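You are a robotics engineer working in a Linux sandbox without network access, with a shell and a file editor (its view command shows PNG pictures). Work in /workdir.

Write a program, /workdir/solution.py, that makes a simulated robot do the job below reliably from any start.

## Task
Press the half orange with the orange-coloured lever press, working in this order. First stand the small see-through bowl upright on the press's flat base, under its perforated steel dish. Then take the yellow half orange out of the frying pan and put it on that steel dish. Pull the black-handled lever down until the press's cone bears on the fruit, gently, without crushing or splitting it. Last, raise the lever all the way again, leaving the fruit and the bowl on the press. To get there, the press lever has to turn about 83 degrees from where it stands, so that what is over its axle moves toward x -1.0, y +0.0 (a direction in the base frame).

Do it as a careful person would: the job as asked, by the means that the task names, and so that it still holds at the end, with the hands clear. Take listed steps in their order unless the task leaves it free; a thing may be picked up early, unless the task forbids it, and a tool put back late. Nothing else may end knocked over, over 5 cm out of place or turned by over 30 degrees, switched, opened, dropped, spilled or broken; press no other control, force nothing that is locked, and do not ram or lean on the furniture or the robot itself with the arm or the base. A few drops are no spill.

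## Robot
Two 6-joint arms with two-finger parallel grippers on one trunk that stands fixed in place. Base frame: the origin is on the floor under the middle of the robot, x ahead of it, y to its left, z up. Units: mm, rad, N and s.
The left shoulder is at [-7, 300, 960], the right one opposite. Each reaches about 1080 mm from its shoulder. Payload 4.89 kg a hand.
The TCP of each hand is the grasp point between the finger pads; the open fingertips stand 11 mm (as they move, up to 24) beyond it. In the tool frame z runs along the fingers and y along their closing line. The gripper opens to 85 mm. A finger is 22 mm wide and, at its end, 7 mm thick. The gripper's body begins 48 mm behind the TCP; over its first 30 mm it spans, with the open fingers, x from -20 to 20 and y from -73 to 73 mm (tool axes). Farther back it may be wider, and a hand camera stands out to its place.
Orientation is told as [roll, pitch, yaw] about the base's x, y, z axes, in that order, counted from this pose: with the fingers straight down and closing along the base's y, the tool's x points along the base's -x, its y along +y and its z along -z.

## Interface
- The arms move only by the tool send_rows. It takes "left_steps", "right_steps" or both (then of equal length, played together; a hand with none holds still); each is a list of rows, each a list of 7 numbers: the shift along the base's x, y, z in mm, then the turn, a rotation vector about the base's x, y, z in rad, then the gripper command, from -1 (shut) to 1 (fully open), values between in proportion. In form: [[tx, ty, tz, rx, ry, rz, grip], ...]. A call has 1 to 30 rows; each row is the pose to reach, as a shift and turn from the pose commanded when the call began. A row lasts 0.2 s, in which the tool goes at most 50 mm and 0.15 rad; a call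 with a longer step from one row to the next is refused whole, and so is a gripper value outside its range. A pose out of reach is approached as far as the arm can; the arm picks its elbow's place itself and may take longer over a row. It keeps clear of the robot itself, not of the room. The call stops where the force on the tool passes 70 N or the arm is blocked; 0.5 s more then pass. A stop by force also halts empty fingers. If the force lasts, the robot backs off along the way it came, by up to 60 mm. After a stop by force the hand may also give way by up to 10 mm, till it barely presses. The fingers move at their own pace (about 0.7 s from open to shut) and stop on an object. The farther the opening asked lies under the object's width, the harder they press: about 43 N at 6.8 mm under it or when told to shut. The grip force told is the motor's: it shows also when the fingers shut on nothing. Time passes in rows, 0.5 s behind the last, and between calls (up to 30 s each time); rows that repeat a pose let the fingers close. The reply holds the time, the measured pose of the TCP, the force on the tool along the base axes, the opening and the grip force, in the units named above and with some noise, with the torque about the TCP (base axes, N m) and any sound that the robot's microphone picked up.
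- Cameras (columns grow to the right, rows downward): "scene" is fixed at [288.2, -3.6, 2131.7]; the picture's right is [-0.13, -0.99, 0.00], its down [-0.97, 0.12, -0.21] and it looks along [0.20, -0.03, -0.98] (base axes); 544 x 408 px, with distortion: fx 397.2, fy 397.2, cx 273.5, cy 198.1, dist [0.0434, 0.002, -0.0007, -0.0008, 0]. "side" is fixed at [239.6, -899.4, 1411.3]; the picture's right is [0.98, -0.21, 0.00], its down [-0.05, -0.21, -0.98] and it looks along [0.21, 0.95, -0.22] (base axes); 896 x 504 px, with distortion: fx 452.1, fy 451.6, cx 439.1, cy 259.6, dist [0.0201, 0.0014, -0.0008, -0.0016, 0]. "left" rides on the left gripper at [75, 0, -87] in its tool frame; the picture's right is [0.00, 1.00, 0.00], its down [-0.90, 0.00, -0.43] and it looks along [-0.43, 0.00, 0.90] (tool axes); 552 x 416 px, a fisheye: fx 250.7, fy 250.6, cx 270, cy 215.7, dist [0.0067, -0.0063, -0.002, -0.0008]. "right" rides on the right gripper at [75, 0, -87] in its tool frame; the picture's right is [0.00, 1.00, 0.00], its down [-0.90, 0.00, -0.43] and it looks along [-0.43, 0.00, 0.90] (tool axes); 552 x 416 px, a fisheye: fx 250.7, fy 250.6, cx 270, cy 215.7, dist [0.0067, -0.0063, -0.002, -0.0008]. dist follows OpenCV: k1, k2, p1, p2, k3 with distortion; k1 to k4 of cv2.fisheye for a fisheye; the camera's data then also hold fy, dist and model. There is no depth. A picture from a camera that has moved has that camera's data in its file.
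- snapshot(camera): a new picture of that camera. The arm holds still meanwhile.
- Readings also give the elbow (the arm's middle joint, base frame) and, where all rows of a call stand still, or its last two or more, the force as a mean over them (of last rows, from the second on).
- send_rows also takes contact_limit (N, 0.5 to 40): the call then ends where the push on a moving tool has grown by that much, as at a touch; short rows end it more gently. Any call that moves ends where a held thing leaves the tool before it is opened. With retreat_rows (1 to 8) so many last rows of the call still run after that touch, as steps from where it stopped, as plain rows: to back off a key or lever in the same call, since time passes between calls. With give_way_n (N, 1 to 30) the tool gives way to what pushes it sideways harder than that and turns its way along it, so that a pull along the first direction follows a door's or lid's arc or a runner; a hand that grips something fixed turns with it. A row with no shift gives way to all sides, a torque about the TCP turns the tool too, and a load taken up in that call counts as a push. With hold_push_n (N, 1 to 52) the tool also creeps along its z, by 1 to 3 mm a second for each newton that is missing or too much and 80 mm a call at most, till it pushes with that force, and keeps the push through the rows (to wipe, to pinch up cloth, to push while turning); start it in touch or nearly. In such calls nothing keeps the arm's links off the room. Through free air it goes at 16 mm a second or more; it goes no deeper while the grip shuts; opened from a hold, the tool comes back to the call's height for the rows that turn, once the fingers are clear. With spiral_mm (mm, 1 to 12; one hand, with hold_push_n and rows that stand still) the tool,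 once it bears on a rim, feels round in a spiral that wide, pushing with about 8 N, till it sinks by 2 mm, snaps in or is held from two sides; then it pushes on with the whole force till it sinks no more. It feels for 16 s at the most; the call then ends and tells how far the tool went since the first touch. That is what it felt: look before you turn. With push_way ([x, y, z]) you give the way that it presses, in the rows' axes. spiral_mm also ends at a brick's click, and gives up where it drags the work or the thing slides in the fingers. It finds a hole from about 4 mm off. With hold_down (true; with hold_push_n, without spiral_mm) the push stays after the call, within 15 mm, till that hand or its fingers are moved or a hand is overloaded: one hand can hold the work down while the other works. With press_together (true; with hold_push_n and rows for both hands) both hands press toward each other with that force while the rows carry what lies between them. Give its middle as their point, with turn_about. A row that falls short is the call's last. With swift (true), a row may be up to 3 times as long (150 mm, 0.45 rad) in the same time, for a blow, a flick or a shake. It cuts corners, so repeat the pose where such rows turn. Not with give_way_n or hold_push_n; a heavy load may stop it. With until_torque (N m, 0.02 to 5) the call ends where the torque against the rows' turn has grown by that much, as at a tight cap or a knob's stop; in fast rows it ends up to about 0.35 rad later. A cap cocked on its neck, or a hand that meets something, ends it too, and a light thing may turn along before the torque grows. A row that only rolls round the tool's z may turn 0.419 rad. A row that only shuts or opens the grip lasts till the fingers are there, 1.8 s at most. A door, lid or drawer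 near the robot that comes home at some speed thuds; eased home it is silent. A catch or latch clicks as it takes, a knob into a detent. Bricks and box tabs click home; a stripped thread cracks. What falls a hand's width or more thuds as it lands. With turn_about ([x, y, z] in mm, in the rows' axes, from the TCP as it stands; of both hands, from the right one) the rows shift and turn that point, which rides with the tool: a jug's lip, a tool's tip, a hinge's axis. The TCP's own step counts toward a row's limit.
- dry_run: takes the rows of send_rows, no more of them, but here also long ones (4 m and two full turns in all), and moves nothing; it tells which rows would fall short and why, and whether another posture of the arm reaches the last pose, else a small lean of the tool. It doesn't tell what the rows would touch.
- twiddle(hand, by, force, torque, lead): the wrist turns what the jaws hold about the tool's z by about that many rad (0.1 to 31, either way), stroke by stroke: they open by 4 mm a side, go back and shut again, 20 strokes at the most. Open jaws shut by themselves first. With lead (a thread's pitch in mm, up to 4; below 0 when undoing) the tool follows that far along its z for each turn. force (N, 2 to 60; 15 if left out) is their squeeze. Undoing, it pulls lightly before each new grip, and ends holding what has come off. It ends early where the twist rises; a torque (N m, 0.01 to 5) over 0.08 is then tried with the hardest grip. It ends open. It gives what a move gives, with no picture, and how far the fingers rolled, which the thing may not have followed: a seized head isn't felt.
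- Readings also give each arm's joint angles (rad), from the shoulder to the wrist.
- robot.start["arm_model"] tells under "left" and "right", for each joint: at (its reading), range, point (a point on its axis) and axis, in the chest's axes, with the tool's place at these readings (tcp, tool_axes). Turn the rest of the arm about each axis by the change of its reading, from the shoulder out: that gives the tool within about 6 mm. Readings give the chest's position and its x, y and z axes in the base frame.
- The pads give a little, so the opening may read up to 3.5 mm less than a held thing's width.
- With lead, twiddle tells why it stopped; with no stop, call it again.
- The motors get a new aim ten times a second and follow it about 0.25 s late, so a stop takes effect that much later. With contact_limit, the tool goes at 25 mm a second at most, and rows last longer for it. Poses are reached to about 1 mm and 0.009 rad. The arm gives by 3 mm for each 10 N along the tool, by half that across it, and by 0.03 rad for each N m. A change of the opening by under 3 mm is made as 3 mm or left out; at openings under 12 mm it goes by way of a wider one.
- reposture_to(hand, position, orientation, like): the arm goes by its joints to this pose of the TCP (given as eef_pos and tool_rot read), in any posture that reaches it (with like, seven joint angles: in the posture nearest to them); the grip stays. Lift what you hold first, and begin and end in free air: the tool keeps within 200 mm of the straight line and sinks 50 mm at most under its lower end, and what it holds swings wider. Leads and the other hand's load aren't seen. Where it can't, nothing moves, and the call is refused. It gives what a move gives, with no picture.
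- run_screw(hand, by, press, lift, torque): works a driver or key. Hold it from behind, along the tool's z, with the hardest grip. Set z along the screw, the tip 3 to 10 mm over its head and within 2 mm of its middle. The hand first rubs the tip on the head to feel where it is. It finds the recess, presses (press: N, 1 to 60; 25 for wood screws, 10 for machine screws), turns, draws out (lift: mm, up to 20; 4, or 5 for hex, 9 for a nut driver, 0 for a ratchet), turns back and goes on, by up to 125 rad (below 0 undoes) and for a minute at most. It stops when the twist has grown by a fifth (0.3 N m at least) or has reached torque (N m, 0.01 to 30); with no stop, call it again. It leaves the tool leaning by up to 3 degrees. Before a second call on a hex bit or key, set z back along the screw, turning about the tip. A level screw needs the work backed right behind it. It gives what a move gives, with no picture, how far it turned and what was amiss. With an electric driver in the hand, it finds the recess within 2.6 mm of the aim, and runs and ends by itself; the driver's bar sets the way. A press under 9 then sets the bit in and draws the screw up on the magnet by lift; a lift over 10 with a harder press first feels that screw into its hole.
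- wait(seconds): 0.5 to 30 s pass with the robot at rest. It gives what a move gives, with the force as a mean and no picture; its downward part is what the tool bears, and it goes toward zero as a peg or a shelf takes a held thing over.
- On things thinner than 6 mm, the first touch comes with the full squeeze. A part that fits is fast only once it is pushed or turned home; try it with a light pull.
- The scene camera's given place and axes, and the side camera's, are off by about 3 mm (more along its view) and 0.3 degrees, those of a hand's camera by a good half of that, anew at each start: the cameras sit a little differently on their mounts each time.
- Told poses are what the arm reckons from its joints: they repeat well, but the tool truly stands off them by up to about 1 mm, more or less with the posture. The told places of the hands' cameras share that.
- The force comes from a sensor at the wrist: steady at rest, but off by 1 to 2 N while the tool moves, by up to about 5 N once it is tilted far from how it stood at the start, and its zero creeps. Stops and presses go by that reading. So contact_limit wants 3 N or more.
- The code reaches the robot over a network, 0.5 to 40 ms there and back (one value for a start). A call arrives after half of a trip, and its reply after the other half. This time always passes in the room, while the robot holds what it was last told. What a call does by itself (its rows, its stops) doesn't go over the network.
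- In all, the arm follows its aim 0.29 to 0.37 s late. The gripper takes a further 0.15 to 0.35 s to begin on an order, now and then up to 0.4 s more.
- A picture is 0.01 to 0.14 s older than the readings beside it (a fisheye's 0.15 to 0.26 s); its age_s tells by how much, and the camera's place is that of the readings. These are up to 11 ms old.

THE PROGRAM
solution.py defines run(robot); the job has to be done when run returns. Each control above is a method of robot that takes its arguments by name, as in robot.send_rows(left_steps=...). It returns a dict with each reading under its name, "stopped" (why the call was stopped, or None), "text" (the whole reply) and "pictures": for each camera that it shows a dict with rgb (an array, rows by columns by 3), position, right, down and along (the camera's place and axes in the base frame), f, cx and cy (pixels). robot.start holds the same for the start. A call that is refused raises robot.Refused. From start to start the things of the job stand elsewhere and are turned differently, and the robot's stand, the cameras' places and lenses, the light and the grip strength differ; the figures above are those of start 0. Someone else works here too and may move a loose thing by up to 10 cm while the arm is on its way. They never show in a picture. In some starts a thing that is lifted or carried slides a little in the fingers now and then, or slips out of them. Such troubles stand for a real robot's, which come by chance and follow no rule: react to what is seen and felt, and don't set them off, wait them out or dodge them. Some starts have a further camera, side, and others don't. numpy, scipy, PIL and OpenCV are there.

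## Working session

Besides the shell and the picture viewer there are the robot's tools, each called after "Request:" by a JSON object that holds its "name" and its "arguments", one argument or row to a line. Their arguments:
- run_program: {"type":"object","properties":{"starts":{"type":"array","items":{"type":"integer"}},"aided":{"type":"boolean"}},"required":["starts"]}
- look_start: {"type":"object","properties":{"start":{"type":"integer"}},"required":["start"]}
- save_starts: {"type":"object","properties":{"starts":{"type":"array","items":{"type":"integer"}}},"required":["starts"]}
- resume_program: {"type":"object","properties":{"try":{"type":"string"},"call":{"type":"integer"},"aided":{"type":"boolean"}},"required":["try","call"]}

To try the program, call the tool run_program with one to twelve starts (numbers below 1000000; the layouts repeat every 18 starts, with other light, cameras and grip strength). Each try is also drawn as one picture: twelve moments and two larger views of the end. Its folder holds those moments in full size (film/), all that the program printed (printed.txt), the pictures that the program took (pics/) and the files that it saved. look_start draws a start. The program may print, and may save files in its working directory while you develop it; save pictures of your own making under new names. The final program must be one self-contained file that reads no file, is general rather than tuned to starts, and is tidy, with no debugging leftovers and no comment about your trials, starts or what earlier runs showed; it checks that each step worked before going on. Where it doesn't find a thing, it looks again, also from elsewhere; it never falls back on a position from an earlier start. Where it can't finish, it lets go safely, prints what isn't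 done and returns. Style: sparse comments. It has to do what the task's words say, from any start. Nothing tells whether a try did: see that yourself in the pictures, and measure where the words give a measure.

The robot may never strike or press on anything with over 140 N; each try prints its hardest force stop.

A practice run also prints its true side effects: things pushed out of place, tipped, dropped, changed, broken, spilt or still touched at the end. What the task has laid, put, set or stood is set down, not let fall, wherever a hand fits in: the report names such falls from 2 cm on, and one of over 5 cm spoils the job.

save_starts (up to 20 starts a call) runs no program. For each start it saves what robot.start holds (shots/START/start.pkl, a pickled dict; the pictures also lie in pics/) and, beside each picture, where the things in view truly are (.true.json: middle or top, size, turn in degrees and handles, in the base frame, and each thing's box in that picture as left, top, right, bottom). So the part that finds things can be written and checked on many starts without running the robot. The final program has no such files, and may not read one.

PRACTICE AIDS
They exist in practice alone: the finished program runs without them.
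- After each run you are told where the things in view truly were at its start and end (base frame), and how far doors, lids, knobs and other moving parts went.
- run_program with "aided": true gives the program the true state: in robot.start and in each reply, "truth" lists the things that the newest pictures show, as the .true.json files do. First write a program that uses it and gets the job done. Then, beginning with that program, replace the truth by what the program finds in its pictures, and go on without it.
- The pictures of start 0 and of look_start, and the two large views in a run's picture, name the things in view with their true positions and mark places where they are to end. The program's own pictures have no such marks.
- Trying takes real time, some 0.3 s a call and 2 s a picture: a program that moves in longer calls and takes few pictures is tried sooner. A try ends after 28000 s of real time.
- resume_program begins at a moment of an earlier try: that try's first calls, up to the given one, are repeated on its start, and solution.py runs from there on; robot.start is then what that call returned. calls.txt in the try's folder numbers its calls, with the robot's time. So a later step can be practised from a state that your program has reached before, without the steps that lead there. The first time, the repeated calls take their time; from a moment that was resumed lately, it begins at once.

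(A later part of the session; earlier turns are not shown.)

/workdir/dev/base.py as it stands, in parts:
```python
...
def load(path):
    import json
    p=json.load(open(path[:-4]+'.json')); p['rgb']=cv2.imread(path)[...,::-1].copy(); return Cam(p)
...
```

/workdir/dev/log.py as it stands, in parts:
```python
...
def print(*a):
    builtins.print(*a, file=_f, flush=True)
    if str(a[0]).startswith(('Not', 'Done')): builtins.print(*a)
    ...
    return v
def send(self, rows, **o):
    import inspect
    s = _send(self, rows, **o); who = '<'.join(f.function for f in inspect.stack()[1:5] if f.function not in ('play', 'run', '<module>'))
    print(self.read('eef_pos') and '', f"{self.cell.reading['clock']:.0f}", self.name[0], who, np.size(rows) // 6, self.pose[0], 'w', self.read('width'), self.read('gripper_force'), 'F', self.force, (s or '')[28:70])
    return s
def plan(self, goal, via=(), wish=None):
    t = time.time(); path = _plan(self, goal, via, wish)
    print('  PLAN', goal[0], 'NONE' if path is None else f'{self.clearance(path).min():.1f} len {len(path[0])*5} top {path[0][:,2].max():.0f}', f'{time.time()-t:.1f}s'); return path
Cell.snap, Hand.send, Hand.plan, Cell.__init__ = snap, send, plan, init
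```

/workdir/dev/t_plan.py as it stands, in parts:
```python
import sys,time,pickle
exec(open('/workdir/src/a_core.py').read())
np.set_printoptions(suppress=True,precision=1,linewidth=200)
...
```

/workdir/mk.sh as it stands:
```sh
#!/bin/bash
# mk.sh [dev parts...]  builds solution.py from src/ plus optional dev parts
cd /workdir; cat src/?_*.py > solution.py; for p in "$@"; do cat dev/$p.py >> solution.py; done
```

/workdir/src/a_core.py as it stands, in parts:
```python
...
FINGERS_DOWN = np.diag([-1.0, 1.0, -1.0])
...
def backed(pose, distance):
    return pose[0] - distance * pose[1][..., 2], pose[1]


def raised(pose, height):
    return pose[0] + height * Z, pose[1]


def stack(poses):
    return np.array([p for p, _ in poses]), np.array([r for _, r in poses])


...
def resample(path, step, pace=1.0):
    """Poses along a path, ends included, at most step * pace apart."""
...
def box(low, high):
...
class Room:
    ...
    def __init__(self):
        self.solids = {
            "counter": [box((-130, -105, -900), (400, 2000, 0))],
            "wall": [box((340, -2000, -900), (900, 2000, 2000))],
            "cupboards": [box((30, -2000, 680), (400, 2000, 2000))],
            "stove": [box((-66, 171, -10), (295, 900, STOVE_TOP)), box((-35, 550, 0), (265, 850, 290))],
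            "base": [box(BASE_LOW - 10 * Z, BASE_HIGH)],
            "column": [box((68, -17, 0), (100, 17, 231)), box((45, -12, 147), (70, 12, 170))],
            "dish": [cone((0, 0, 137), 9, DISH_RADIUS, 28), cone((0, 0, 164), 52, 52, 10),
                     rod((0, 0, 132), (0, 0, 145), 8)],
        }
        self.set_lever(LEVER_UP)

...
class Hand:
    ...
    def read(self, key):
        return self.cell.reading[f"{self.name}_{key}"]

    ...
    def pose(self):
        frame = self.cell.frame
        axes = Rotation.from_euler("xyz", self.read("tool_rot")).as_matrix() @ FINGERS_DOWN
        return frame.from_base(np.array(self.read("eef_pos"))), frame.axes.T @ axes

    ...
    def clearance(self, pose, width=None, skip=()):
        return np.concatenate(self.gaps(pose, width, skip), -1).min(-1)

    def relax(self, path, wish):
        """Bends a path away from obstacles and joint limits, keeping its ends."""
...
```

```bash
cd /workdir; python3 - <<'EOF'
s=open('src/a_core.py').read()
a=s.index("    def plan(self"); b=s.index("    def send(self")
s=s[:a]+'''    def plan(self, goal, via=(), wish=None):
        start = self.pose
        over = [raised(pose, max(300 - pose[0][2], 0)) for pose in (backed(start, 30), backed(goal, 30))]
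        hub = np.array([-140.0, 150.0 * self.side, 340.0]), FINGERS_DOWN
        best, most = None, -7.0
        for detour in (via, over, [over[0], hub, over[1]]):
            path = resample(stack([start, *detour, goal]), 18)
            if len(path[0]) > 2 and (wish or self.clearance(path).min() < 45):
                path = self.relax(path, wish)
            path = resample(path, 5)
            gap = self.clearance(path)
            slope = 0.6 * np.arange(len(gap)) - 2
            spare = np.min(gap - np.minimum(np.minimum(gap[0] + slope, gap[-1] + slope[::-1]), 9))
            if spare > most and gap[-1] > 0:
                best, most = path, spare
            if most >= 0:
                break
        return best

'''+s[b:]
s=s.replace("box((340, -2000","box((345, -2000")
open('src/a_core.py','w').write(s)
s=open('dev/log.py').read()
s=s.replace("f'{self.clearance(path).min():.1f} len","f'{self.clearance(path).min():.1f} mid {self.clearance(path)[len(path[0])//5:-len(path[0])//5].min():.1f} len")
open('dev/log.py','w').write(s)
EOF
./mk.sh log stub; cat > rep.py <<'EOF'
import sys,re,glob
# rep.py RUN : notable events of each try
for d in sorted(glob.glob(f'runs/{sys.argv[1]}_*'),key=lambda s:int(s.split('start')[1])):
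    print('==',d); last={}
    for l in open(d+'/log.txt'):
        note=''
        if 'SNAP' in l:
            for n,v in re.findall(r'(clear|orange) +\[([^\]]*)\]',l):
                v=[float(x) for x in v.split()]
                if n in last and sum((a-b)**2 for a,b in zip(v,last[n]))>36 and not re.search('carry|release',l) and not (abs(v[0]+5)<15 and abs(v[1])<10): note+=f' MOVED {n} {last[n]}->{v}'
                last[n]=v
            if note: print(l[:32].strip(),note)
        elif 'held thing' in l or 'NONE' in l or 'Not' in l or 'ERR' in l or ('PLAN' in l and float(l.split('mid ')[1].split()[0])<3) or (re.search(r'\): |: the',l) and not re.search('slide<(release|take_fruit)|swing',l)): print(l[:150].rstrip())
EOF
```

```text
(no output)
```

Request:
{"name": "run_program", "arguments": {
  "starts": [7,8,9,10,11,12,13,14,15,16,17,21],
  "aided": true
}}

```text
start 7: the program ran to its end; ended at 181 s after 79 calls; force stops 0; side effects: none; picture: runs/012_start7/film.png
truly, at the start (base frame, mm): clear bowl middle [771.0, -104.0, 883.0], turned 98.0 degrees; press foot top [535.0, -210.0, 874.0], turned -90.0 degrees; orange half middle [650.0, 65.0, 1005.0], turned 0.0 degrees; press dish top [540.0, -210.0, 1032.0], turned -90.0 degrees; press lever middle [627.0, -210.0, 1221.0], turned to 95.0 degrees (shut 0.0, open 95.0); glass pot lid middle [655.0, 492.0, 1123.0], turned 0.0 degrees; frying pan middle [592.0, 112.0, 1016.0], turned 141.0 degrees; black pot middle [655.0, 492.0, 1044.0], turned 55.0 degrees; right stove knob middle [475.0, 105.0, 911.0], turned to 0.0 degrees (shut 0.0, open 160.0); left stove knob middle [475.0, 540.0, 911.0], turned to 0.0 degrees (shut 0.0, open 160.0); big red cooker switch middle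 [874.0, 395.0, 1416.0], turned to 0.0 degrees (shut 0.0, open 22.0); steel plate middle [700.0, -350.0, 1570.0], turned 0.0 degrees; yellow-rimmed sieve middle [700.0, -384.0, 1610.0], turned -90.0 degrees; small red socket switch middle [874.0, 437.0, 1432.0], turned to 0.0 degrees (shut 0.0, open 22.0)
truly, at the end (base frame, mm): clear bowl middle [528.0, -211.0, 897.0], turned 67.0 degrees; press foot top [535.0, -210.0, 874.0], turned -90.0 degrees; orange half middle [538.0, -210.0, 1048.0], turned -40.0 degrees; press dish top [540.0, -210.0, 1032.0], turned -90.0 degrees; press lever middle [627.0, -210.0, 1221.0], turned to 95.0 degrees (shut 0.0, open 95.0); citrus press middle [555.0, -210.0, 976.0], turned -90.0 degrees; frying pan middle [592.0, 111.0, 1016.0], turned 141.0 degrees; right stove knob middle [475.0, 105.0, 911.0], turned to 0.0 degrees (shut 0.0, open 160.0); salt bowl lid middle [822.0, -245.0, 939.0], turned 0.0 degrees; salt bowl middle [822.0, -245.0, 891.0], turned 0.0 degrees
truly, parts that move: press lever turns from 0 (shut) to 95 (open) degrees: 95 at the start, 9.4 to 95 on the way, 95 at the end; right stove knob turns from 0 (shut) to 160 (open) degrees: 0 at the start, 0 to 0 on the way, 0 at the end; left stove knob turns from 0 (shut) to 160 (open) degrees: 0 at the start, 0 to 0 on the way, 0 at the end; big red cooker switch turns from 0 (shut) to 22 (open) degrees: 0 at the start, 0 to 0 on the way, 0 at the end; small red socket switch turns from 0 (shut) to 22 (open) degrees: 0 at the start, 0 to 0 on the way, 0 at the end

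start 8: the program ran to its end; ended at 232 s after 134 calls; force stops 0; side effects: orange half tipped; orange half was dropped, not set down; orange half was let fall 5 cm into its place; picture: runs/012_start8/film.png
truly, at the start (base frame, mm): clear bowl middle [719.0, -5.0, 883.0], turned -7.0 degrees; press foot top [485.0, -110.0, 874.0], turned -90.0 degrees; orange half middle [600.0, 165.0, 1005.0], turned 0.0 degrees; press dish top [490.0, -110.0, 1032.0], turned -90.0 degrees; press lever middle [577.0, -110.0, 1221.0], turned to 95.0 degrees (shut 0.0, open 95.0); ginger root middle [613.0, -239.0, 1574.0], turned 60.0 degrees; steel plate middle [650.0, -250.0, 1570.0], turned 0.0 degrees; yellow-rimmed sieve middle [650.0, -284.0, 1610.0], turned -90.0 degrees
truly, at the end (base frame, mm): clear bowl middle [480.0, -109.0, 897.0], turned 123.0 degrees; press foot top [485.0, -110.0, 874.0], turned -90.0 degrees; orange half middle [564.0, 103.0, 1025.0], turned -14.0 degrees; press dish top [490.0, -110.0, 1032.0], turned -90.0 degrees; press lever middle [577.0, -110.0, 1221.0], turned to 95.0 degrees (shut 0.0, open 95.0); frying pan middle [545.0, 219.0, 1016.0], turned 142.0 degrees; right stove knob middle [425.0, 205.0, 911.0], turned to 0.0 degrees (shut 0.0, open 160.0); citrus press middle [505.0, -110.0, 976.0], turned -90.0 degrees; salt bowl lid middle [772.0, -145.0, 939.0], turned 0.0 degrees; salt bowl middle [772.0, -145.0, 891.0], turned 0.0 degrees
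truly, parts that move: press lever turns from 0 (shut) to 95 (open) degrees: 95 at the start, 95 to 95 on the way, 95 at the end; right stove knob turns from 0 (shut) to 160 (open) degrees: 0 at the start, 0 to 0 on the way, 0 at the end
Not done: the fruit is not on the dish

start 9: the program ran to its end; ended at 180 s after 81 calls; force stops 0; side effects: none; picture: runs/012_start9/film.png
truly, at the start (base frame, mm): clear bowl middle [798.0, -55.0, 883.0], turned 83.0 degrees; press foot top [585.0, -160.0, 874.0], turned -90.0 degrees; orange half middle [700.0, 115.0, 1005.0], turned 0.0 degrees; press dish top [590.0, -160.0, 1032.0], turned -90.0 degrees; press lever middle [677.0, -160.0, 1221.0], turned to 95.0 degrees (shut 0.0, open 95.0); ginger root middle [713.0, -289.0, 1574.0], turned 60.0 degrees
truly, at the end (base frame, mm): clear bowl middle [577.0, -161.0, 897.0], turned 62.0 degrees; press foot top [585.0, -160.0, 874.0], turned -90.0 degrees; orange half middle [589.0, -160.0, 1048.0], turned -40.0 degrees; press dish top [590.0, -160.0, 1032.0], turned -90.0 degrees; press lever middle [677.0, -160.0, 1221.0], turned to 95.0 degrees (shut 0.0, open 95.0); citrus press middle [605.0, -160.0, 976.0], turned -90.0 degrees; frying pan middle [642.0, 162.0, 1016.0], turned 141.0 degrees; right stove knob middle [525.0, 155.0, 911.0], turned to 0.0 degrees (shut 0.0, open 160.0); salt bowl lid middle [872.0, -195.0, 939.0], turned 0.0 degrees; salt bowl middle [872.0, -195.0, 891.0], turned 0.0 degrees
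truly, parts that move: press lever turns from 0 (shut) to 95 (open) degrees: 95 at the start, 9.4 to 95 on the way, 95 at the end; right stove knob turns from 0 (shut) to 160 (open) degrees: 0 at the start, 0 to 0 on the way, 0 at the end

start 10: the program ran to its end; ended at 175 s after 77 calls; force stops 0; side effects: none; picture: runs/012_start10/film.png
truly, at the start (base frame, mm): clear bowl middle [727.0, -53.0, 883.0], turned 163.0 degrees; press foot top [485.0, -160.0, 874.0], turned -90.0 degrees; orange half middle [600.0, 115.0, 1005.0], turned 0.0 degrees; press dish top [490.0, -160.0, 1032.0], turned -90.0 degrees; press lever middle [577.0, -160.0, 1221.0], turned to 95.0 degrees (shut 0.0, open 95.0); ginger root middle [613.0, -289.0, 1574.0], turned 60.0 degrees; steel plate middle [650.0, -300.0, 1570.0], turned 0.0 degrees; yellow-rimmed sieve middle [650.0, -334.0, 1610.0], turned -90.0 degrees
truly, at the end (base frame, mm): clear bowl middle [478.0, -161.0, 897.0], turned 132.0 degrees; press foot top [485.0, -160.0, 874.0], turned -90.0 degrees; orange half middle [489.0, -160.0, 1048.0], turned -40.0 degrees; press dish top [490.0, -160.0, 1032.0], turned -90.0 degrees; press lever middle [577.0, -160.0, 1221.0], turned to 95.0 degrees (shut 0.0, open 95.0); citrus press middle [505.0, -160.0, 976.0], turned -90.0 degrees; frying pan middle [542.0, 160.0, 1016.0], turned 141.0 degrees; right stove knob middle [425.0, 155.0, 911.0], turned to 0.0 degrees (shut 0.0, open 160.0); salt bowl lid middle [772.0, -195.0, 939.0], turned 0.0 degrees; salt bowl middle [772.0, -195.0, 891.0], turned 0.0 degrees
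truly, parts that move: press lever turns from 0 (shut) to 95 (open) degrees: 95 at the start, 9.6 to 95 on the way, 95 at the end; right stove knob turns from 0 (shut) to 160 (open) degrees: 0 at the start, 0 to 0 on the way, 0 at the end

start 11: the program ran to its end; ended at 179 s after 81 calls; force stops 0; side effects: none; picture: runs/012_start11/film.png
truly, at the start (base frame, mm): clear bowl middle [729.0, -63.0, 883.0], turned -179.0 degrees; press foot top [485.0, -160.0, 874.0], turned -90.0 degrees; orange half middle [600.0, 115.0, 1005.0], turned 0.0 degrees; press dish top [490.0, -160.0, 1032.0], turned -90.0 degrees; press lever middle [577.0, -160.0, 1221.0], turned to 95.0 degrees (shut 0.0, open 95.0); ginger root middle [613.0, -289.0, 1574.0], turned 60.0 degrees; steel plate middle [650.0, -300.0, 1570.0], turned 0.0 degrees; yellow-rimmed sieve middle [650.0, -334.0, 1610.0], turned -90.0 degrees
truly, at the end (base frame, mm): clear bowl middle [478.0, -159.0, 897.0], turned 161.0 degrees; press foot top [485.0, -160.0, 874.0], turned -90.0 degrees; orange half middle [489.0, -160.0, 1048.0], turned -40.0 degrees; press dish top [490.0, -160.0, 1032.0], turned -90.0 degrees; press lever middle [577.0, -160.0, 1221.0], turned to 95.0 degrees (shut 0.0, open 95.0); citrus press middle [505.0, -160.0, 976.0], turned -90.0 degrees; frying pan middle [542.0, 164.0, 1016.0], turned 141.0 degrees; right stove knob middle [425.0, 155.0, 911.0], turned to 0.0 degrees (shut 0.0, open 160.0); salt bowl lid middle [772.0, -195.0, 939.0], turned 0.0 degrees; salt bowl middle [772.0, -195.0, 891.0], turned 0.0 degrees
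truly, parts that move: press lever turns from 0 (shut) to 95 (open) degrees: 95 at the start, 9.6 to 95 on the way, 95 at the end; right stove knob turns from 0 (shut) to 160 (open) degrees: 0 at the start, 0 to 0 on the way, 0 at the end

start 12: the program ran to its end; ended at 179 s after 79 calls; force stops 0; side effects: none; picture: runs/012_start12/film.png
truly, at the start (base frame, mm): clear bowl middle [805.0, -122.0, 883.0], turned 0.0 degrees; press foot top [535.0, -210.0, 874.0], turned -90.0 degrees; orange half middle [650.0, 65.0, 1005.0], turned 0.0 degrees; press dish top [540.0, -210.0, 1032.0], turned -90.0 degrees; press lever middle [627.0, -210.0, 1221.0], turned to 95.0 degrees (shut 0.0, open 95.0); glass pot lid middle [655.0, 492.0, 1123.0], turned 0.0 degrees; frying pan middle [592.0, 112.0, 1016.0], turned 141.0 degrees; black pot middle [655.0, 492.0, 1044.0], turned 55.0 degrees; right stove knob middle [475.0, 105.0, 911.0], turned to 0.0 degrees (shut 0.0, open 160.0); ginger root middle [663.0, -339.0, 1574.0], turned 60.0 degrees; left stove knob middle [475.0, 540.0, 911.0], turned to 0.0 degrees (shut 0.0, open 160.0); big red cooker switch middle [874.0, 395.0, 1416.0], turned to 0.0 degrees (shut 0.0, open 22.0); steel plate middle [700.0, -350.0, 1570.0], turned 0.0 degrees; small red socket switch middle [874.0, 437.0, 1432.0], turned to 0.0 degrees (shut 0.0, open 22.0); yellow-rimmed sieve middle [700.0, -384.0, 1610.0], turned -90.0 degrees
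truly, at the end (base frame, mm): clear bowl middle [527.0, -213.0, 897.0], turned -24.0 degrees; press foot top [535.0, -210.0, 874.0], turned -90.0 degrees; orange half middle [539.0, -210.0, 1048.0], turned -40.0 degrees; press dish top [540.0, -210.0, 1032.0], turned -90.0 degrees; press lever middle [627.0, -210.0, 1221.0], turned to 95.0 degrees (shut 0.0, open 95.0); citrus press middle [555.0, -210.0, 976.0], turned -90.0 degrees; frying pan middle [592.0, 112.0, 1016.0], turned 141.0 degrees; right stove knob middle [475.0, 105.0, 911.0], turned to 0.0 degrees (shut 0.0, open 160.0); salt bowl lid middle [822.0, -245.0, 939.0], turned 0.0 degrees; salt bowl middle [822.0, -245.0, 891.0], turned 0.0 degrees
truly, parts that move: press lever turns from 0 (shut) to 95 (open) degrees: 95 at the start, 9.4 to 95 on the way, 95 at the end; right stove knob turns from 0 (shut) to 160 (open) degrees: 0 at the start, 0 to 0 on the way, 0 at the end; left stove knob turns from 0 (shut) to 160 (open) degrees: 0 at the start, 0 to 0 on the way, 0 at the end; big red cooker switch turns from 0 (shut) to 22 (open) degrees: 0 at the start, 0 to 0 on the way, 0 at the end; small red socket switch turns from 0 (shut) to 22 (open) degrees: 0 at the start, 0 to 0 on the way, 0 at the end

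start 13: the program ran to its end; ended at 173 s after 75 calls; force stops 0; side effects: none; picture: runs/012_start13/film.png
truly, at the start (base frame, mm): clear bowl middle [855.0, -72.0, 883.0], turned 0.0 degrees; press foot top [585.0, -160.0, 874.0], turned -90.0 degrees; orange half middle [700.0, 115.0, 1005.0], turned 0.0 degrees; press dish top [590.0, -160.0, 1032.0], turned -90.0 degrees; press lever middle [677.0, -160.0, 1221.0], turned to 95.0 degrees (shut 0.0, open 95.0); ginger root middle [713.0, -289.0, 1574.0], turned 60.0 degrees
truly, at the end (base frame, mm): clear bowl middle [577.0, -163.0, 897.0], turned -23.0 degrees; press foot top [585.0, -160.0, 874.0], turned -90.0 degrees; orange half middle [590.0, -160.0, 1048.0], turned -40.0 degrees; press dish top [590.0, -160.0, 1032.0], turned -90.0 degrees; press lever middle [677.0, -160.0, 1221.0], turned to 95.0 degrees (shut 0.0, open 95.0); citrus press middle [605.0, -160.0, 976.0], turned -90.0 degrees; frying pan middle [642.0, 163.0, 1016.0], turned 141.0 degrees; right stove knob middle [525.0, 155.0, 911.0], turned to 0.0 degrees (shut 0.0, open 160.0); salt bowl lid middle [872.0, -196.0, 939.0], turned 0.0 degrees; salt bowl middle [872.0, -195.0, 891.0], turned 0.0 degrees
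truly, parts that move: press lever turns from 0 (shut) to 95 (open) degrees: 95 at the start, 9.5 to 95 on the way, 95 at the end; right stove knob turns from 0 (shut) to 160 (open) degrees: 0 at the start, 0 to 0 on the way, 0 at the end

start 14: the program ran to its end; ended at 185 s after 84 calls; force stops 0; side effects: none; picture: runs/012_start14/film.png
truly, at the start (base frame, mm): clear bowl middle [805.0, -72.0, 883.0], turned 0.0 degrees; press foot top [535.0, -160.0, 874.0], turned -90.0 degrees; orange half middle [650.0, 115.0, 1005.0], turned 0.0 degrees; press dish top [540.0, -160.0, 1032.0], turned -90.0 degrees; press lever middle [627.0, -160.0, 1221.0], turned to 95.0 degrees (shut 0.0, open 95.0); ginger root middle [663.0, -289.0, 1574.0], turned 60.0 degrees; steel plate middle [700.0, -300.0, 1570.0], turned 0.0 degrees; yellow-rimmed sieve middle [700.0, -334.0, 1610.0], turned -90.0 degrees
truly, at the end (base frame, mm): clear bowl middle [527.0, -163.0, 897.0], turned -23.0 degrees; press foot top [535.0, -160.0, 874.0], turned -90.0 degrees; orange half middle [538.0, -160.0, 1048.0], turned -40.0 degrees; press dish top [540.0, -160.0, 1032.0], turned -90.0 degrees; press lever middle [627.0, -160.0, 1221.0], turned to 95.0 degrees (shut 0.0, open 95.0); citrus press middle [555.0, -160.0, 976.0], turned -90.0 degrees; frying pan middle [592.0, 159.0, 1016.0], turned 141.0 degrees; right stove knob middle [475.0, 155.0, 911.0], turned to 0.0 degrees (shut 0.0, open 160.0); salt bowl lid middle [822.0, -195.0, 939.0], turned 0.0 degrees; salt bowl middle [822.0, -195.0, 891.0], turned 0.0 degrees
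truly, parts that move: press lever turns from 0 (shut) to 95 (open) degrees: 95 at the start, 9.2 to 95 on the way, 95 at the end; right stove knob turns from 0 (shut) to 160 (open) degrees: 0 at the start, 0 to 0 on the way, 0 at the end

start 15: the program ran to its end; ended at 181 s after 80 calls; force stops 0; side effects: none; picture: runs/012_start15/film.png
truly, at the start (base frame, mm): clear bowl middle [905.0, -72.0, 883.0], turned 0.0 degrees; press foot top [635.0, -160.0, 874.0], turned -90.0 degrees; orange half middle [750.0, 115.0, 1005.0], turned 0.0 degrees; press dish top [640.0, -160.0, 1032.0], turned -90.0 degrees; press lever middle [727.0, -160.0, 1221.0], turned to 95.0 degrees (shut 0.0, open 95.0)
truly, at the end (base frame, mm): clear bowl middle [627.0, -162.0, 897.0], turned -23.0 degrees; press foot top [635.0, -160.0, 874.0], turned -90.0 degrees; orange half middle [639.0, -160.0, 1048.0], turned 40.0 degrees; press dish top [640.0, -160.0, 1032.0], turned -90.0 degrees; press lever middle [727.0, -160.0, 1221.0], turned to 95.0 degrees (shut 0.0, open 95.0); citrus press middle [655.0, -160.0, 976.0], turned -90.0 degrees; frying pan middle [692.0, 162.0, 1016.0], turned 141.0 degrees; right stove knob middle [575.0, 155.0, 911.0], turned to 0.0 degrees (shut 0.0, open 160.0); salt bowl lid middle [922.0, -195.0, 939.0], turned 0.0 degrees; salt bowl middle [922.0, -195.0, 891.0], turned 0.0 degrees
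truly, parts that move: press lever turns from 0 (shut) to 95 (open) degrees: 95 at the start, 9.3 to 95 on the way, 95 at the end; right stove knob turns from 0 (shut) to 160 (open) degrees: 0 at the start, 0 to 0 on the way, 0 at the end

start 16: the program ran to its end; ended at 173 s after 75 calls; force stops 0; side effects: none; picture: runs/012_start16/film.png
truly, at the start (base frame, mm): clear bowl middle [905.0, -72.0, 883.0], turned 0.0 degrees; press foot top [635.0, -160.0, 874.0], turned -90.0 degrees; orange half middle [750.0, 115.0, 1005.0], turned 0.0 degrees; press dish top [640.0, -160.0, 1032.0], turned -90.0 degrees; press lever middle [727.0, -160.0, 1221.0], turned to 95.0 degrees (shut 0.0, open 95.0)
truly, at the end (base frame, mm): clear bowl middle [628.0, -162.0, 897.0], turned -22.0 degrees; press foot top [635.0, -160.0, 874.0], turned -90.0 degrees; orange half middle [639.0, -160.0, 1048.0], turned -40.0 degrees; press dish top [640.0, -160.0, 1032.0], turned -90.0 degrees; press lever middle [727.0, -160.0, 1221.0], turned to 95.0 degrees (shut 0.0, open 95.0); citrus press middle [655.0, -160.0, 976.0], turned -90.0 degrees; frying pan middle [692.0, 162.0, 1016.0], turned 141.0 degrees; right stove knob middle [575.0, 155.0, 911.0], turned to 0.0 degrees (shut 0.0, open 160.0); salt bowl lid middle [922.0, -195.0, 939.0], turned 0.0 degrees; salt bowl middle [922.0, -195.0, 891.0], turned 0.0 degrees
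truly, parts that move: press lever turns from 0 (shut) to 95 (open) degrees: 95 at the start, 9.6 to 95 on the way, 95 at the end; right stove knob turns from 0 (shut) to 160 (open) degrees: 0 at the start, 0 to 0 on the way, 0 at the end

start 17: the program ran to its end; ended at 177 s after 78 calls; force stops 0; side effects: none; picture: runs/012_start17/film.png
truly, at the start (base frame, mm): clear bowl middle [905.0, -72.0, 883.0], turned 0.0 degrees; press foot top [635.0, -160.0, 874.0], turned -90.0 degrees; orange half middle [750.0, 115.0, 1005.0], turned 0.0 degrees; press dish top [640.0, -160.0, 1032.0], turned -90.0 degrees; press lever middle [727.0, -160.0, 1221.0], turned to 95.0 degrees (shut 0.0, open 95.0)
truly, at the end (base frame, mm): clear bowl middle [628.0, -163.0, 897.0], turned -24.0 degrees; press foot top [635.0, -160.0, 874.0], turned -90.0 degrees; orange half middle [638.0, -161.0, 1048.0], turned 40.0 degrees; press dish top [640.0, -160.0, 1032.0], turned -90.0 degrees; press lever middle [727.0, -160.0, 1221.0], turned to 95.0 degrees (shut 0.0, open 95.0); citrus press middle [655.0, -160.0, 976.0], turned -90.0 degrees; frying pan middle [692.0, 162.0, 1016.0], turned 141.0 degrees; right stove knob middle [575.0, 155.0, 911.0], turned to 0.0 degrees (shut 0.0, open 160.0); salt bowl lid middle [922.0, -195.0, 939.0], turned 0.0 degrees; salt bowl middle [922.0, -195.0, 891.0], turned 0.0 degrees
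truly, parts that move: press lever turns from 0 (shut) to 95 (open) degrees: 95 at the start, 9.3 to 95 on the way, 95 at the end; right stove knob turns from 0 (shut) to 160 (open) degrees: 0 at the start, 0 to 0 on the way, 0 at the end

start 21: the program ran to its end; ended at 222 s after 107 calls; force stops 0; side effects: none; picture: runs/012_start21/film.png
truly, at the start (base frame, mm): clear bowl middle [763.0, -4.0, 883.0], turned 2.0 degrees; press foot top [535.0, -110.0, 874.0], turned -90.0 degrees; orange half middle [650.0, 165.0, 1005.0], turned 0.0 degrees; press dish top [540.0, -110.0, 1032.0], turned -90.0 degrees; press lever middle [627.0, -110.0, 1221.0], turned to 95.0 degrees (shut 0.0, open 95.0); steel plate middle [700.0, -250.0, 1570.0], turned 0.0 degrees; yellow-rimmed sieve middle [700.0, -284.0, 1610.0], turned -90.0 degrees
truly, at the end (base frame, mm): clear bowl middle [527.0, -110.0, 897.0], turned 135.0 degrees; press foot top [535.0, -110.0, 874.0], turned -90.0 degrees; orange half middle [538.0, -110.0, 1048.0], turned -40.0 degrees; press dish top [540.0, -110.0, 1032.0], turned -90.0 degrees; press lever middle [627.0, -110.0, 1221.0], turned to 95.0 degrees (shut 0.0, open 95.0); citrus press middle [555.0, -110.0, 976.0], turned -90.0 degrees; frying pan middle [592.0, 212.0, 1016.0], turned 141.0 degrees; right stove knob middle [475.0, 205.0, 911.0], turned to 0.0 degrees (shut 0.0, open 160.0); salt bowl lid middle [822.0, -145.0, 939.0], turned 0.0 degrees; salt bowl middle [822.0, -145.0, 891.0], turned 0.0 degrees
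truly, parts that move: press lever turns from 0 (shut) to 95 (open) degrees: 95 at the start, 9.3 to 95 on the way, 95 at the end; right stove knob turns from 0 (shut) to 160 (open) degrees: 0 at the start, 0 to 0 on the way, 0 at the end
```

```bash
cd /workdir; python3 rep.py 012; echo; grep -n "" runs/012_start8/log.txt | sed -n 33,85p | cut -c1-150
```

```text
== runs/012_start7
  PLAN [-100.2   19.5  110.1] 2.5 mid 2.5 len 120 top 110 0.5s
== runs/012_start8
SNAP 3 left take_bowl clear  [  MOVED clear [229.0, 105.0, 23.0]->[179.0, 61.0, 23.0]
  PLAN [-98.8  26.7 114.2] 1.9 mid 1.9 len 120 top 114 0.5s
 96 l move<carry_fruit<place_fruit 20 [ 61.1 186.9 231.2] w 62.1 0.0 F [ 0.5  0.8 -0.8] : the held thing left the tool; the comman
 121 l grip<pinch<take_fruit<place_fruit 3 [ 74.3 212.2 147.3] w 59.7 0.2 F [0.1 0.4 3.9] : the held thing left the tool; the comman
 132 l slide<carry_fruit<place_fruit 7 [ 73.9 212.  166.8] w 50.8 0.4 F [ 0.3  0.2 -0.9] : the held thing left the tool; the comman
 149 l take_fruit<place_fruit 8 [ 77.8 216.3 147.1] w 85.2 0.4 F [0.8 0.6 1. ] : the force on the tool changed by as much
Not done: the fruit is not on the dish
== runs/012_start9
== runs/012_start10
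  PLAN [-100.6   19.5  109.8] 2.9 mid 2.9 len 120 top 110 0.5s
== runs/012_start11
== runs/012_start12
  PLAN [-100.3   19.5  109.3] 2.7 mid 2.7 len 120 top 109 0.7s
== runs/012_start13
  PLAN [-100.3   19.3  108.7] 2.9 mid 2.9 len 120 top 109 0.7s
== runs/012_start14
== runs/012_start15
  PLAN [-100.5   19.8  109.6] 2.9 mid 2.9 len 120 top 110 0.4s
== runs/012_start16
  PLAN [-100.6   19.6  110.3] 2.9 mid 2.9 len 120 top 110 0.5s
== runs/012_start17
  PLAN [-100.1   18.9  110.5] 2.5 mid 2.5 len 120 top 111 0.5s
== runs/012_start21
SNAP 3 left take_bowl clear  [  MOVED clear [223.0, 106.0, 23.0]->[189.0, 75.0, 23.0]
  PLAN [-95.2  28.6  73. ] NONE 1.5s
  PLAN [266.3 111.7 107.6] NONE 0.6s
  PLAN [-98.3  27.  109.2] 2.8 mid 2.8 len 120 top 109 0.5s

33: 63 l slide<release_bowl<place_bowl 14 [-68.6  20.2  59.5] w 5.6 27.6 F [0.1 0.7 0. ] : the force on the tool changed by as much
34:  SNAP 8 right release_bowl clear  [-10.   0.  41.] t6 orange [110. 275. 145.] t0 95.0
35: 64 l grip<release_bowl<place_bowl 3 [-68.5  20.1  59.6] w 24.0 0.1 F [ 0.1  0.8 -0.5] 
36:  PLAN [-98.8  26.7 114.2] 1.9 mid 1.9 len 120 top 114 0.5s
37: 68 l move<release_bowl<place_bowl 9 [-104.2   29.1  107.2] w 24.0 0.2 F [ 0.2  0.9 -1.1] 
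38: 70 l move<release_bowl<place_bowl 3 [-98.8  26.7 114.1] w 24.0 0.0 F [-0.8  1.7 -0.9] 
39:  PLAN [-144.8   10.3  214.3] 31.0 mid 41.6 len 130 top 214 0.0s
40: 71 l move<look_at<find_bowl 6 [-145.1   10.1  214.2] w 24.0 0.1 F [-0.8  1.4 -1.7] 
41:  SNAP 9 left find_bowl clear  [-10.   1.  37.] t0 orange [110. 275. 145.] t0 95.0
42:  PLAN [ 96.1 214.9 276.7] 52.2 mid 52.2 len 360 top 277 0.0s
43: 75 l move<look_at<find_fruit 14 [ 96.2 215.1 276.5] w 24.0 0.1 F [-0.3  0.3  0.1] 
44:  SNAP 10 left find_fruit clear  [-10.   1.  37.] t0 orange [110. 275. 145.] t0 95.0
45: 77 l grip<take_fruit<place_fruit 3 [ 96.2 215.  276.6] w 84.8 0.1 F [-0.1  0.4  0.1] 
46:  PLAN [110.  275.  188.2] 32.1 mid 46.3 len 340 top 277 0.0s
47: 80 l move<take_fruit<place_fruit 13 [109.6 275.2 188.1] w 84.8 0.0 F [0.2 0.2 0.1] 
48:  SNAP 11 left take_fruit clear  [-10.   1.  37.] t0 orange [110. 275. 145.] t0 95.0
49: 83 l take_fruit<place_fruit 8 [110.9 274.8 153.9] w 84.8 0.0 F [ 0.   0.7 -0.1] 
50: 84 l grip<take_fruit<place_fruit 3 [110.9 274.8 154. ] w 76.0 0.1 F [-0.   0.6 -0.1] 
51: 87 l slide<take_fruit<place_fruit 22 [110.5 275.2 143.3] w 76.0 0.1 F [0.  1.  0.9] ): the force on the tool changed by as muc
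52: 88 l slide<take_fruit<place_fruit 2 [110.3 275.4 145.1] w 76.0 0.1 F [0.2 0.6 0. ] 
53: 90 l grip<pinch<take_fruit<place_fruit 3 [110.2 274.8 146.6] w 65.3 8.2 F [-0.2  0.4  1.6] 
54: 92 l slide<carry_fruit<place_fruit 7 [110.3 275.1 170.9] w 64.8 7.4 F [ 0.1  0.1 -1.2] 
55:  SNAP 12 left carry_fruit clear  [-10.   1.  37.] t0 orange [110. 275. 169.] t0 95.0
56:  PLAN [  0.    0.  203.6] 8.1 mid 25.3 len 370 top 239 0.1s
57: 94 l move<carry_fruit<place_fruit 3 [105.2 267.6 181.4] w 64.8 7.0 F [ 0.6  0.4 -0.9] 
58: 96 l move<carry_fruit<place_fruit 20 [ 61.1 186.9 231.2] w 62.1 0.0 F [ 0.5  0.8 -0.8] : the held thing left the tool; the comman
59:  SNAP 13 left carry_fruit clear  [-10.   1.  37.] t0 orange [ 74. 211. 163.] t40 95.0
60:  SNAP 14 right carry_fruit clear  [-10.   1.  37.] t0 orange [ 74. 211. 163.] t40 95.0
61: 98 l grip<release_fruit<place_fruit 3 [ 61.  186.9 231. ] w 76.0 0.1 F [ 0.4  1.1 -0.4] 
62: 100 l slide<release_fruit<place_fruit 9 [ 60.7 186.9 269.2] w 76.0 0.0 F [ 0.5  0.5 -0.8] 
63:  PLAN [159.8 267.7 282.3] 74.5 mid 77.0 len 145 top 282 0.0s
64: 102 l move<look_at<find_fruit 6 [160.5 267.7 282.2] w 76.0 0.1 F [ 0.3 -0.3  0.1] 
65:  SNAP 15 left find_fruit clear  [-10.   1.  37.] t0 orange [ 74. 211. 163.] t40 95.0
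66: 104 l grip<take_fruit<place_fruit 3 [160.5 267.7 282.2] w 84.8 0.1 F [ 0.1 -0.1  0.2] 
67:  PLAN [ 74.  211.  182.2] 5.8 mid 26.6 len 190 top 282 0.0s
68: 105 l move<take_fruit<place_fruit 6 [ 96.8 226.9 217.4] w 84.8 0.0 F [0.8 0.5 0.5] 
69: 108 l move<take_fruit<place_fruit 7 [ 74.2 210.5 181.6] w 84.8 0.1 F [0.1 0.3 0.2] 
70:  SNAP 16 left take_fruit clear  [-10.   1.  37.] t0 orange [ 74. 211. 163.] t40 95.0
71: 110 l take_fruit<place_fruit 8 [ 73.9 211.3 147.1] w 84.8 0.2 F [0.3 0.2 0. ] 
72: 112 l grip<take_fruit<place_fruit 3 [ 73.8 211.2 147.2] w 76.0 0.3 F [0.3 0.1 0.1] 
73: 114 l slide<take_fruit<place_fruit 22 [ 74.  211.2 143.1] w 76.0 0.2 F [0.1 0.3 0.5] : the force on the tool changed by as much
74: 115 l slide<take_fruit<place_fruit 2 [ 74. 211. 145.] w 76.0 0.0 F [ 0.1  0.7 -0.3] 
75: 118 l grip<pinch<take_fruit<place_fruit 3 [ 73.8 211.  146.9] w 62.4 0.3 F [-0.5  0.   3. ] 
76: 119 l grip<pinch<take_fruit<place_fruit 3 [ 74.  211.2 145.5] w 69.5 0.0 F [-0.1  0.3  1. ] 
77: 121 l grip<pinch<take_fruit<place_fruit 3 [ 74.3 212.2 147.3] w 59.7 0.2 F [0.1 0.4 3.9] : the held thing left the tool; the comman
78: 123 l grip<pinch<take_fruit<place_fruit 3 [ 74.3 212.2 147.3] w 65.6 0.0 F [ 0.3  0.4 -0.1] 
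79: 124 l grip<pinch<take_fruit<place_fruit 3 [ 74.4 212.2 148.2] w 55.9 1.8 F [0.6 0.9 1. ] 
80: 126 l grip<pinch<take_fruit<place_fruit 3 [ 74.4 212.3 147.2] w 63.2 0.0 F [0.6 0.7 0.2] 
81: 128 l grip<pinch<take_fruit<place_fruit 3 [ 74.3 212.  148.1] w 54.7 4.9 F [0.1 0.5 1.3] 
82: 129 l grip<pinch<take_fruit<place_fruit 3 [ 74.2 212.1 147.5] w 60.0 0.1 F [0.1 0.6 0.6] 
83: 131 l grip<pinch<take_fruit<place_fruit 3 [ 74.2 211.9 148.7] w 54.4 9.2 F [0.2 0.2 1.7] 
84: 132 l slide<carry_fruit<place_fruit 7 [ 73.9 212.  166.8] w 50.8 0.4 F [ 0.3  0.2 -0.9] : the held thing left the tool; the comman
85:  SNAP 17 left carry_fruit clear  [-10.   1.  37.] t0 orange [ 79. 216. 166.] t55 95.0
```

```bash
cd /workdir; cat > pics.py <<'EOF'
import sys,pickle,cv2,numpy as np
# pics.py cols scale run_start:idx,idx ...  -> v/a.jpg
c,sc=int(sys.argv[1]),float(sys.argv[2]); ims=[]
for a in sys.argv[3:]:
    r,ix=a.split(':'); r=r.replace('_','_start'); L=pickle.load(open(f'runs/{r}/log.pkl','rb'))
    for i in ix.split(','):
        im=cv2.imdecode(L[int(i)]['png'],1)[...,::-1]; im=cv2.resize(im,(int(552*sc),int(416*sc)),interpolation=cv2.INTER_AREA if sc<1 else cv2.INTER_CUBIC)
        cv2.putText(im,f"{r} {i} {L[int(i)]['who']}",(3,14),0,0.45,(0,255,255),1); ims.append(im)
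while len(ims)%c: ims.append(ims[0]*0)
cv2.imwrite('v/a.jpg',np.vstack([np.hstack(ims[i:i+c]) for i in range(0,len(ims),c)]),[1,90])
EOF
python3 pics.py 3 0.9 012_8:11,12,13,14,15,17; sed -n 1,45p runs/012_start21/log.txt | cut -c1-140
```

```text
  PLAN [ -40. -215.  215.] 40.8 mid 41.5 len 610 top 588 0.1s
 5 r move<survey 23 [ -39.4 -215.4  215.3] w 85.0 0.0 F [-0.3 -0.6  1.1] 
  SNAP 0 right survey clear  [223. 106.  23.] t0 orange [110. 275. 145.] t0 95.0
  PLAN [-50. 110. 300.] 20.9 mid 56.2 len 345 top 588 0.0s
 9 l move<survey 13 [-50.6 110.3 300.1] w 85.0 0.1 F [-0.6  0.2  0.1] 
  SNAP 1 left survey clear  [223. 106.  23.] t0 orange [110. 275. 145.] t0 95.0
  PLAN [218.1 112.5 247.3] 34.7 mid 34.7 len 290 top 300 0.0s
 12 l move<look_at<find_bowl 12 [218.9 112.2 247.2] w 85.0 0.0 F [-0.6  1.1 -1.3] 
  SNAP 2 left find_bowl clear  [223. 106.  23.] t0 orange [110. 275. 145.] t0 95.0
 14 l grip<take_bowl<place_bowl 3 [218.8 112.2 247.4] w 37.8 0.1 F [-0.7  0.8 -1.3] 
  PLAN [156.2  86.3  91.4] 22.9 mid 38.3 len 425 top 247 0.0s
 17 l move<take_bowl<place_bowl 15 [168.   86.9 110.2] w 37.8 0.1 F [ 0.3 -0.1 -1.2] 
 19 l move<take_bowl<place_bowl 5 [155.9  87.   90.5] w 37.8 0.1 F [ 0.4  0.6 -0.6] 
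  SNAP 3 left take_bowl clear  [189.  75.  23.] t0 orange [110. 275. 145.] t0 95.0
  PLAN [251.2 106.9  90.8] 16.7 mid 25.1 len 135 top 100 0.0s
 21 l move<take_bowl<place_bowl 4 [179.7  86.3  96.8] w 37.8 0.0 F [-0.3  0.6 -0.7] 
 22 l move<take_bowl<place_bowl 3 [219.8  95.1  99.1] w 37.8 0.1 F [-0.5  1.   0.5] 
 25 l move<take_bowl<place_bowl 6 [251.3 106.7  91.1] w 37.8 0.1 F [-1.9  0.6  0.3] 
  SNAP 4 left take_bowl clear  [189.  75.  23.] t0 orange [110. 275. 145.] t0 95.0
 28 l take_bowl<place_bowl 12 [245.6  95.8  42.3] w 37.8 0.0 F [-1.3  0.8  0.4] 
 30 l grip<take_bowl<place_bowl 3 [245.5  95.9  42.7] w 7.0 40.1 F [-1.7  0.8  1.1] 
 31 l slide<carry_bowl<place_bowl 6 [245.6  95.7  64.2] w 7.0 39.7 F [-1.7  1.  -0.9] 
  SNAP 5 left carry_bowl clear  [193.  74.  41.] t4 orange [110. 275. 145.] t0 95.0
  PLAN [-95.2  28.6  73. ] NONE 1.5s
  SNAP 6 left carry_bowl clear  [193.  74.  41.] t4 orange [110. 275. 145.] t0 95.0
  SNAP 7 right carry_bowl clear  [193.  74.  41.] t4 orange [110. 275. 145.] t0 95.0
 36 l slide<release_bowl<place_bowl 16 [245.7  95.7  48.8] w 7.0 38.8 F [-1.5  0.2  0.3] ): the force on the tool changed by as muc
  SNAP 8 right release_bowl clear  [193.  74.  26.] t4 orange [110. 275. 145.] t0 95.0
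 37 l grip<release_bowl<place_bowl 3 [245.7  95.7  48.9] w 24.2 0.1 F [-1.8  0.6  0.1] 
  PLAN [266.3 111.7 107.6] NONE 0.6s
  PLAN [195.1 140.7 217.7] 6.8 mid 14.6 len 235 top 218 0.6s
 42 l move<look_at<find_bowl 8 [240.2  99.9 113.7] w 24.2 0.0 F [-1.6  1.2 -0.8] 
 44 l move<look_at<find_bowl 7 [195.3 140.7 217.8] w 24.2 0.1 F [ 0.1  0.  -2.5] 
  SNAP 9 left find_bowl clear  [192.  74.  23.] t0 orange [110. 275. 145.] t0 95.0
 46 l grip<take_bowl<place_bowl 3 [194.8 140.9 218.3] w 37.8 0.0 F [ 0.1  0.5 -2.3] 
  PLAN [250.  112.5  91.4] 18.9 mid 37.8 len 190 top 218 0.0s
 48 l move<take_bowl<place_bowl 7 [240.  113.5 111.9] w 37.8 0.1 F [-0.9  0.7 -0.2] 
 50 l move<take_bowl<place_bowl 4 [249.9 112.7  91.5] w 37.8 0.0 F [-1.2  0.9  0.2] 
  SNAP 10 left take_bowl clear  [192.  74.  23.] t0 orange [110. 275. 145.] t0 95.0
 53 l take_bowl<place_bowl 12 [244.6 103.5  42.6] w 37.8 0.0 F [-1.2  0.7  0.3] 
 55 l grip<take_bowl<place_bowl 3 [244.4 103.9  43.5] w 8.6 39.9 F [-1.5  0.4  1.7] 
 56 l slide<carry_bowl<place_bowl 6 [244.5 103.8  64.5] w 8.2 39.7 F [-1.3  0.7 -0.5] 
  SNAP 11 left carry_bowl clear  [195.  75.  41.] t4 orange [110. 275. 145.] t0 95.0
  PLAN [-95.2  28.6  73. ] 14.7 mid 21.1 len 1140 top 241 1.6s
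 60 l move<carry_bowl<place_bowl 4 [234.  102.7  91.5] w 8.2 39.2 F [-1.6  0.7 -0.1] 
```

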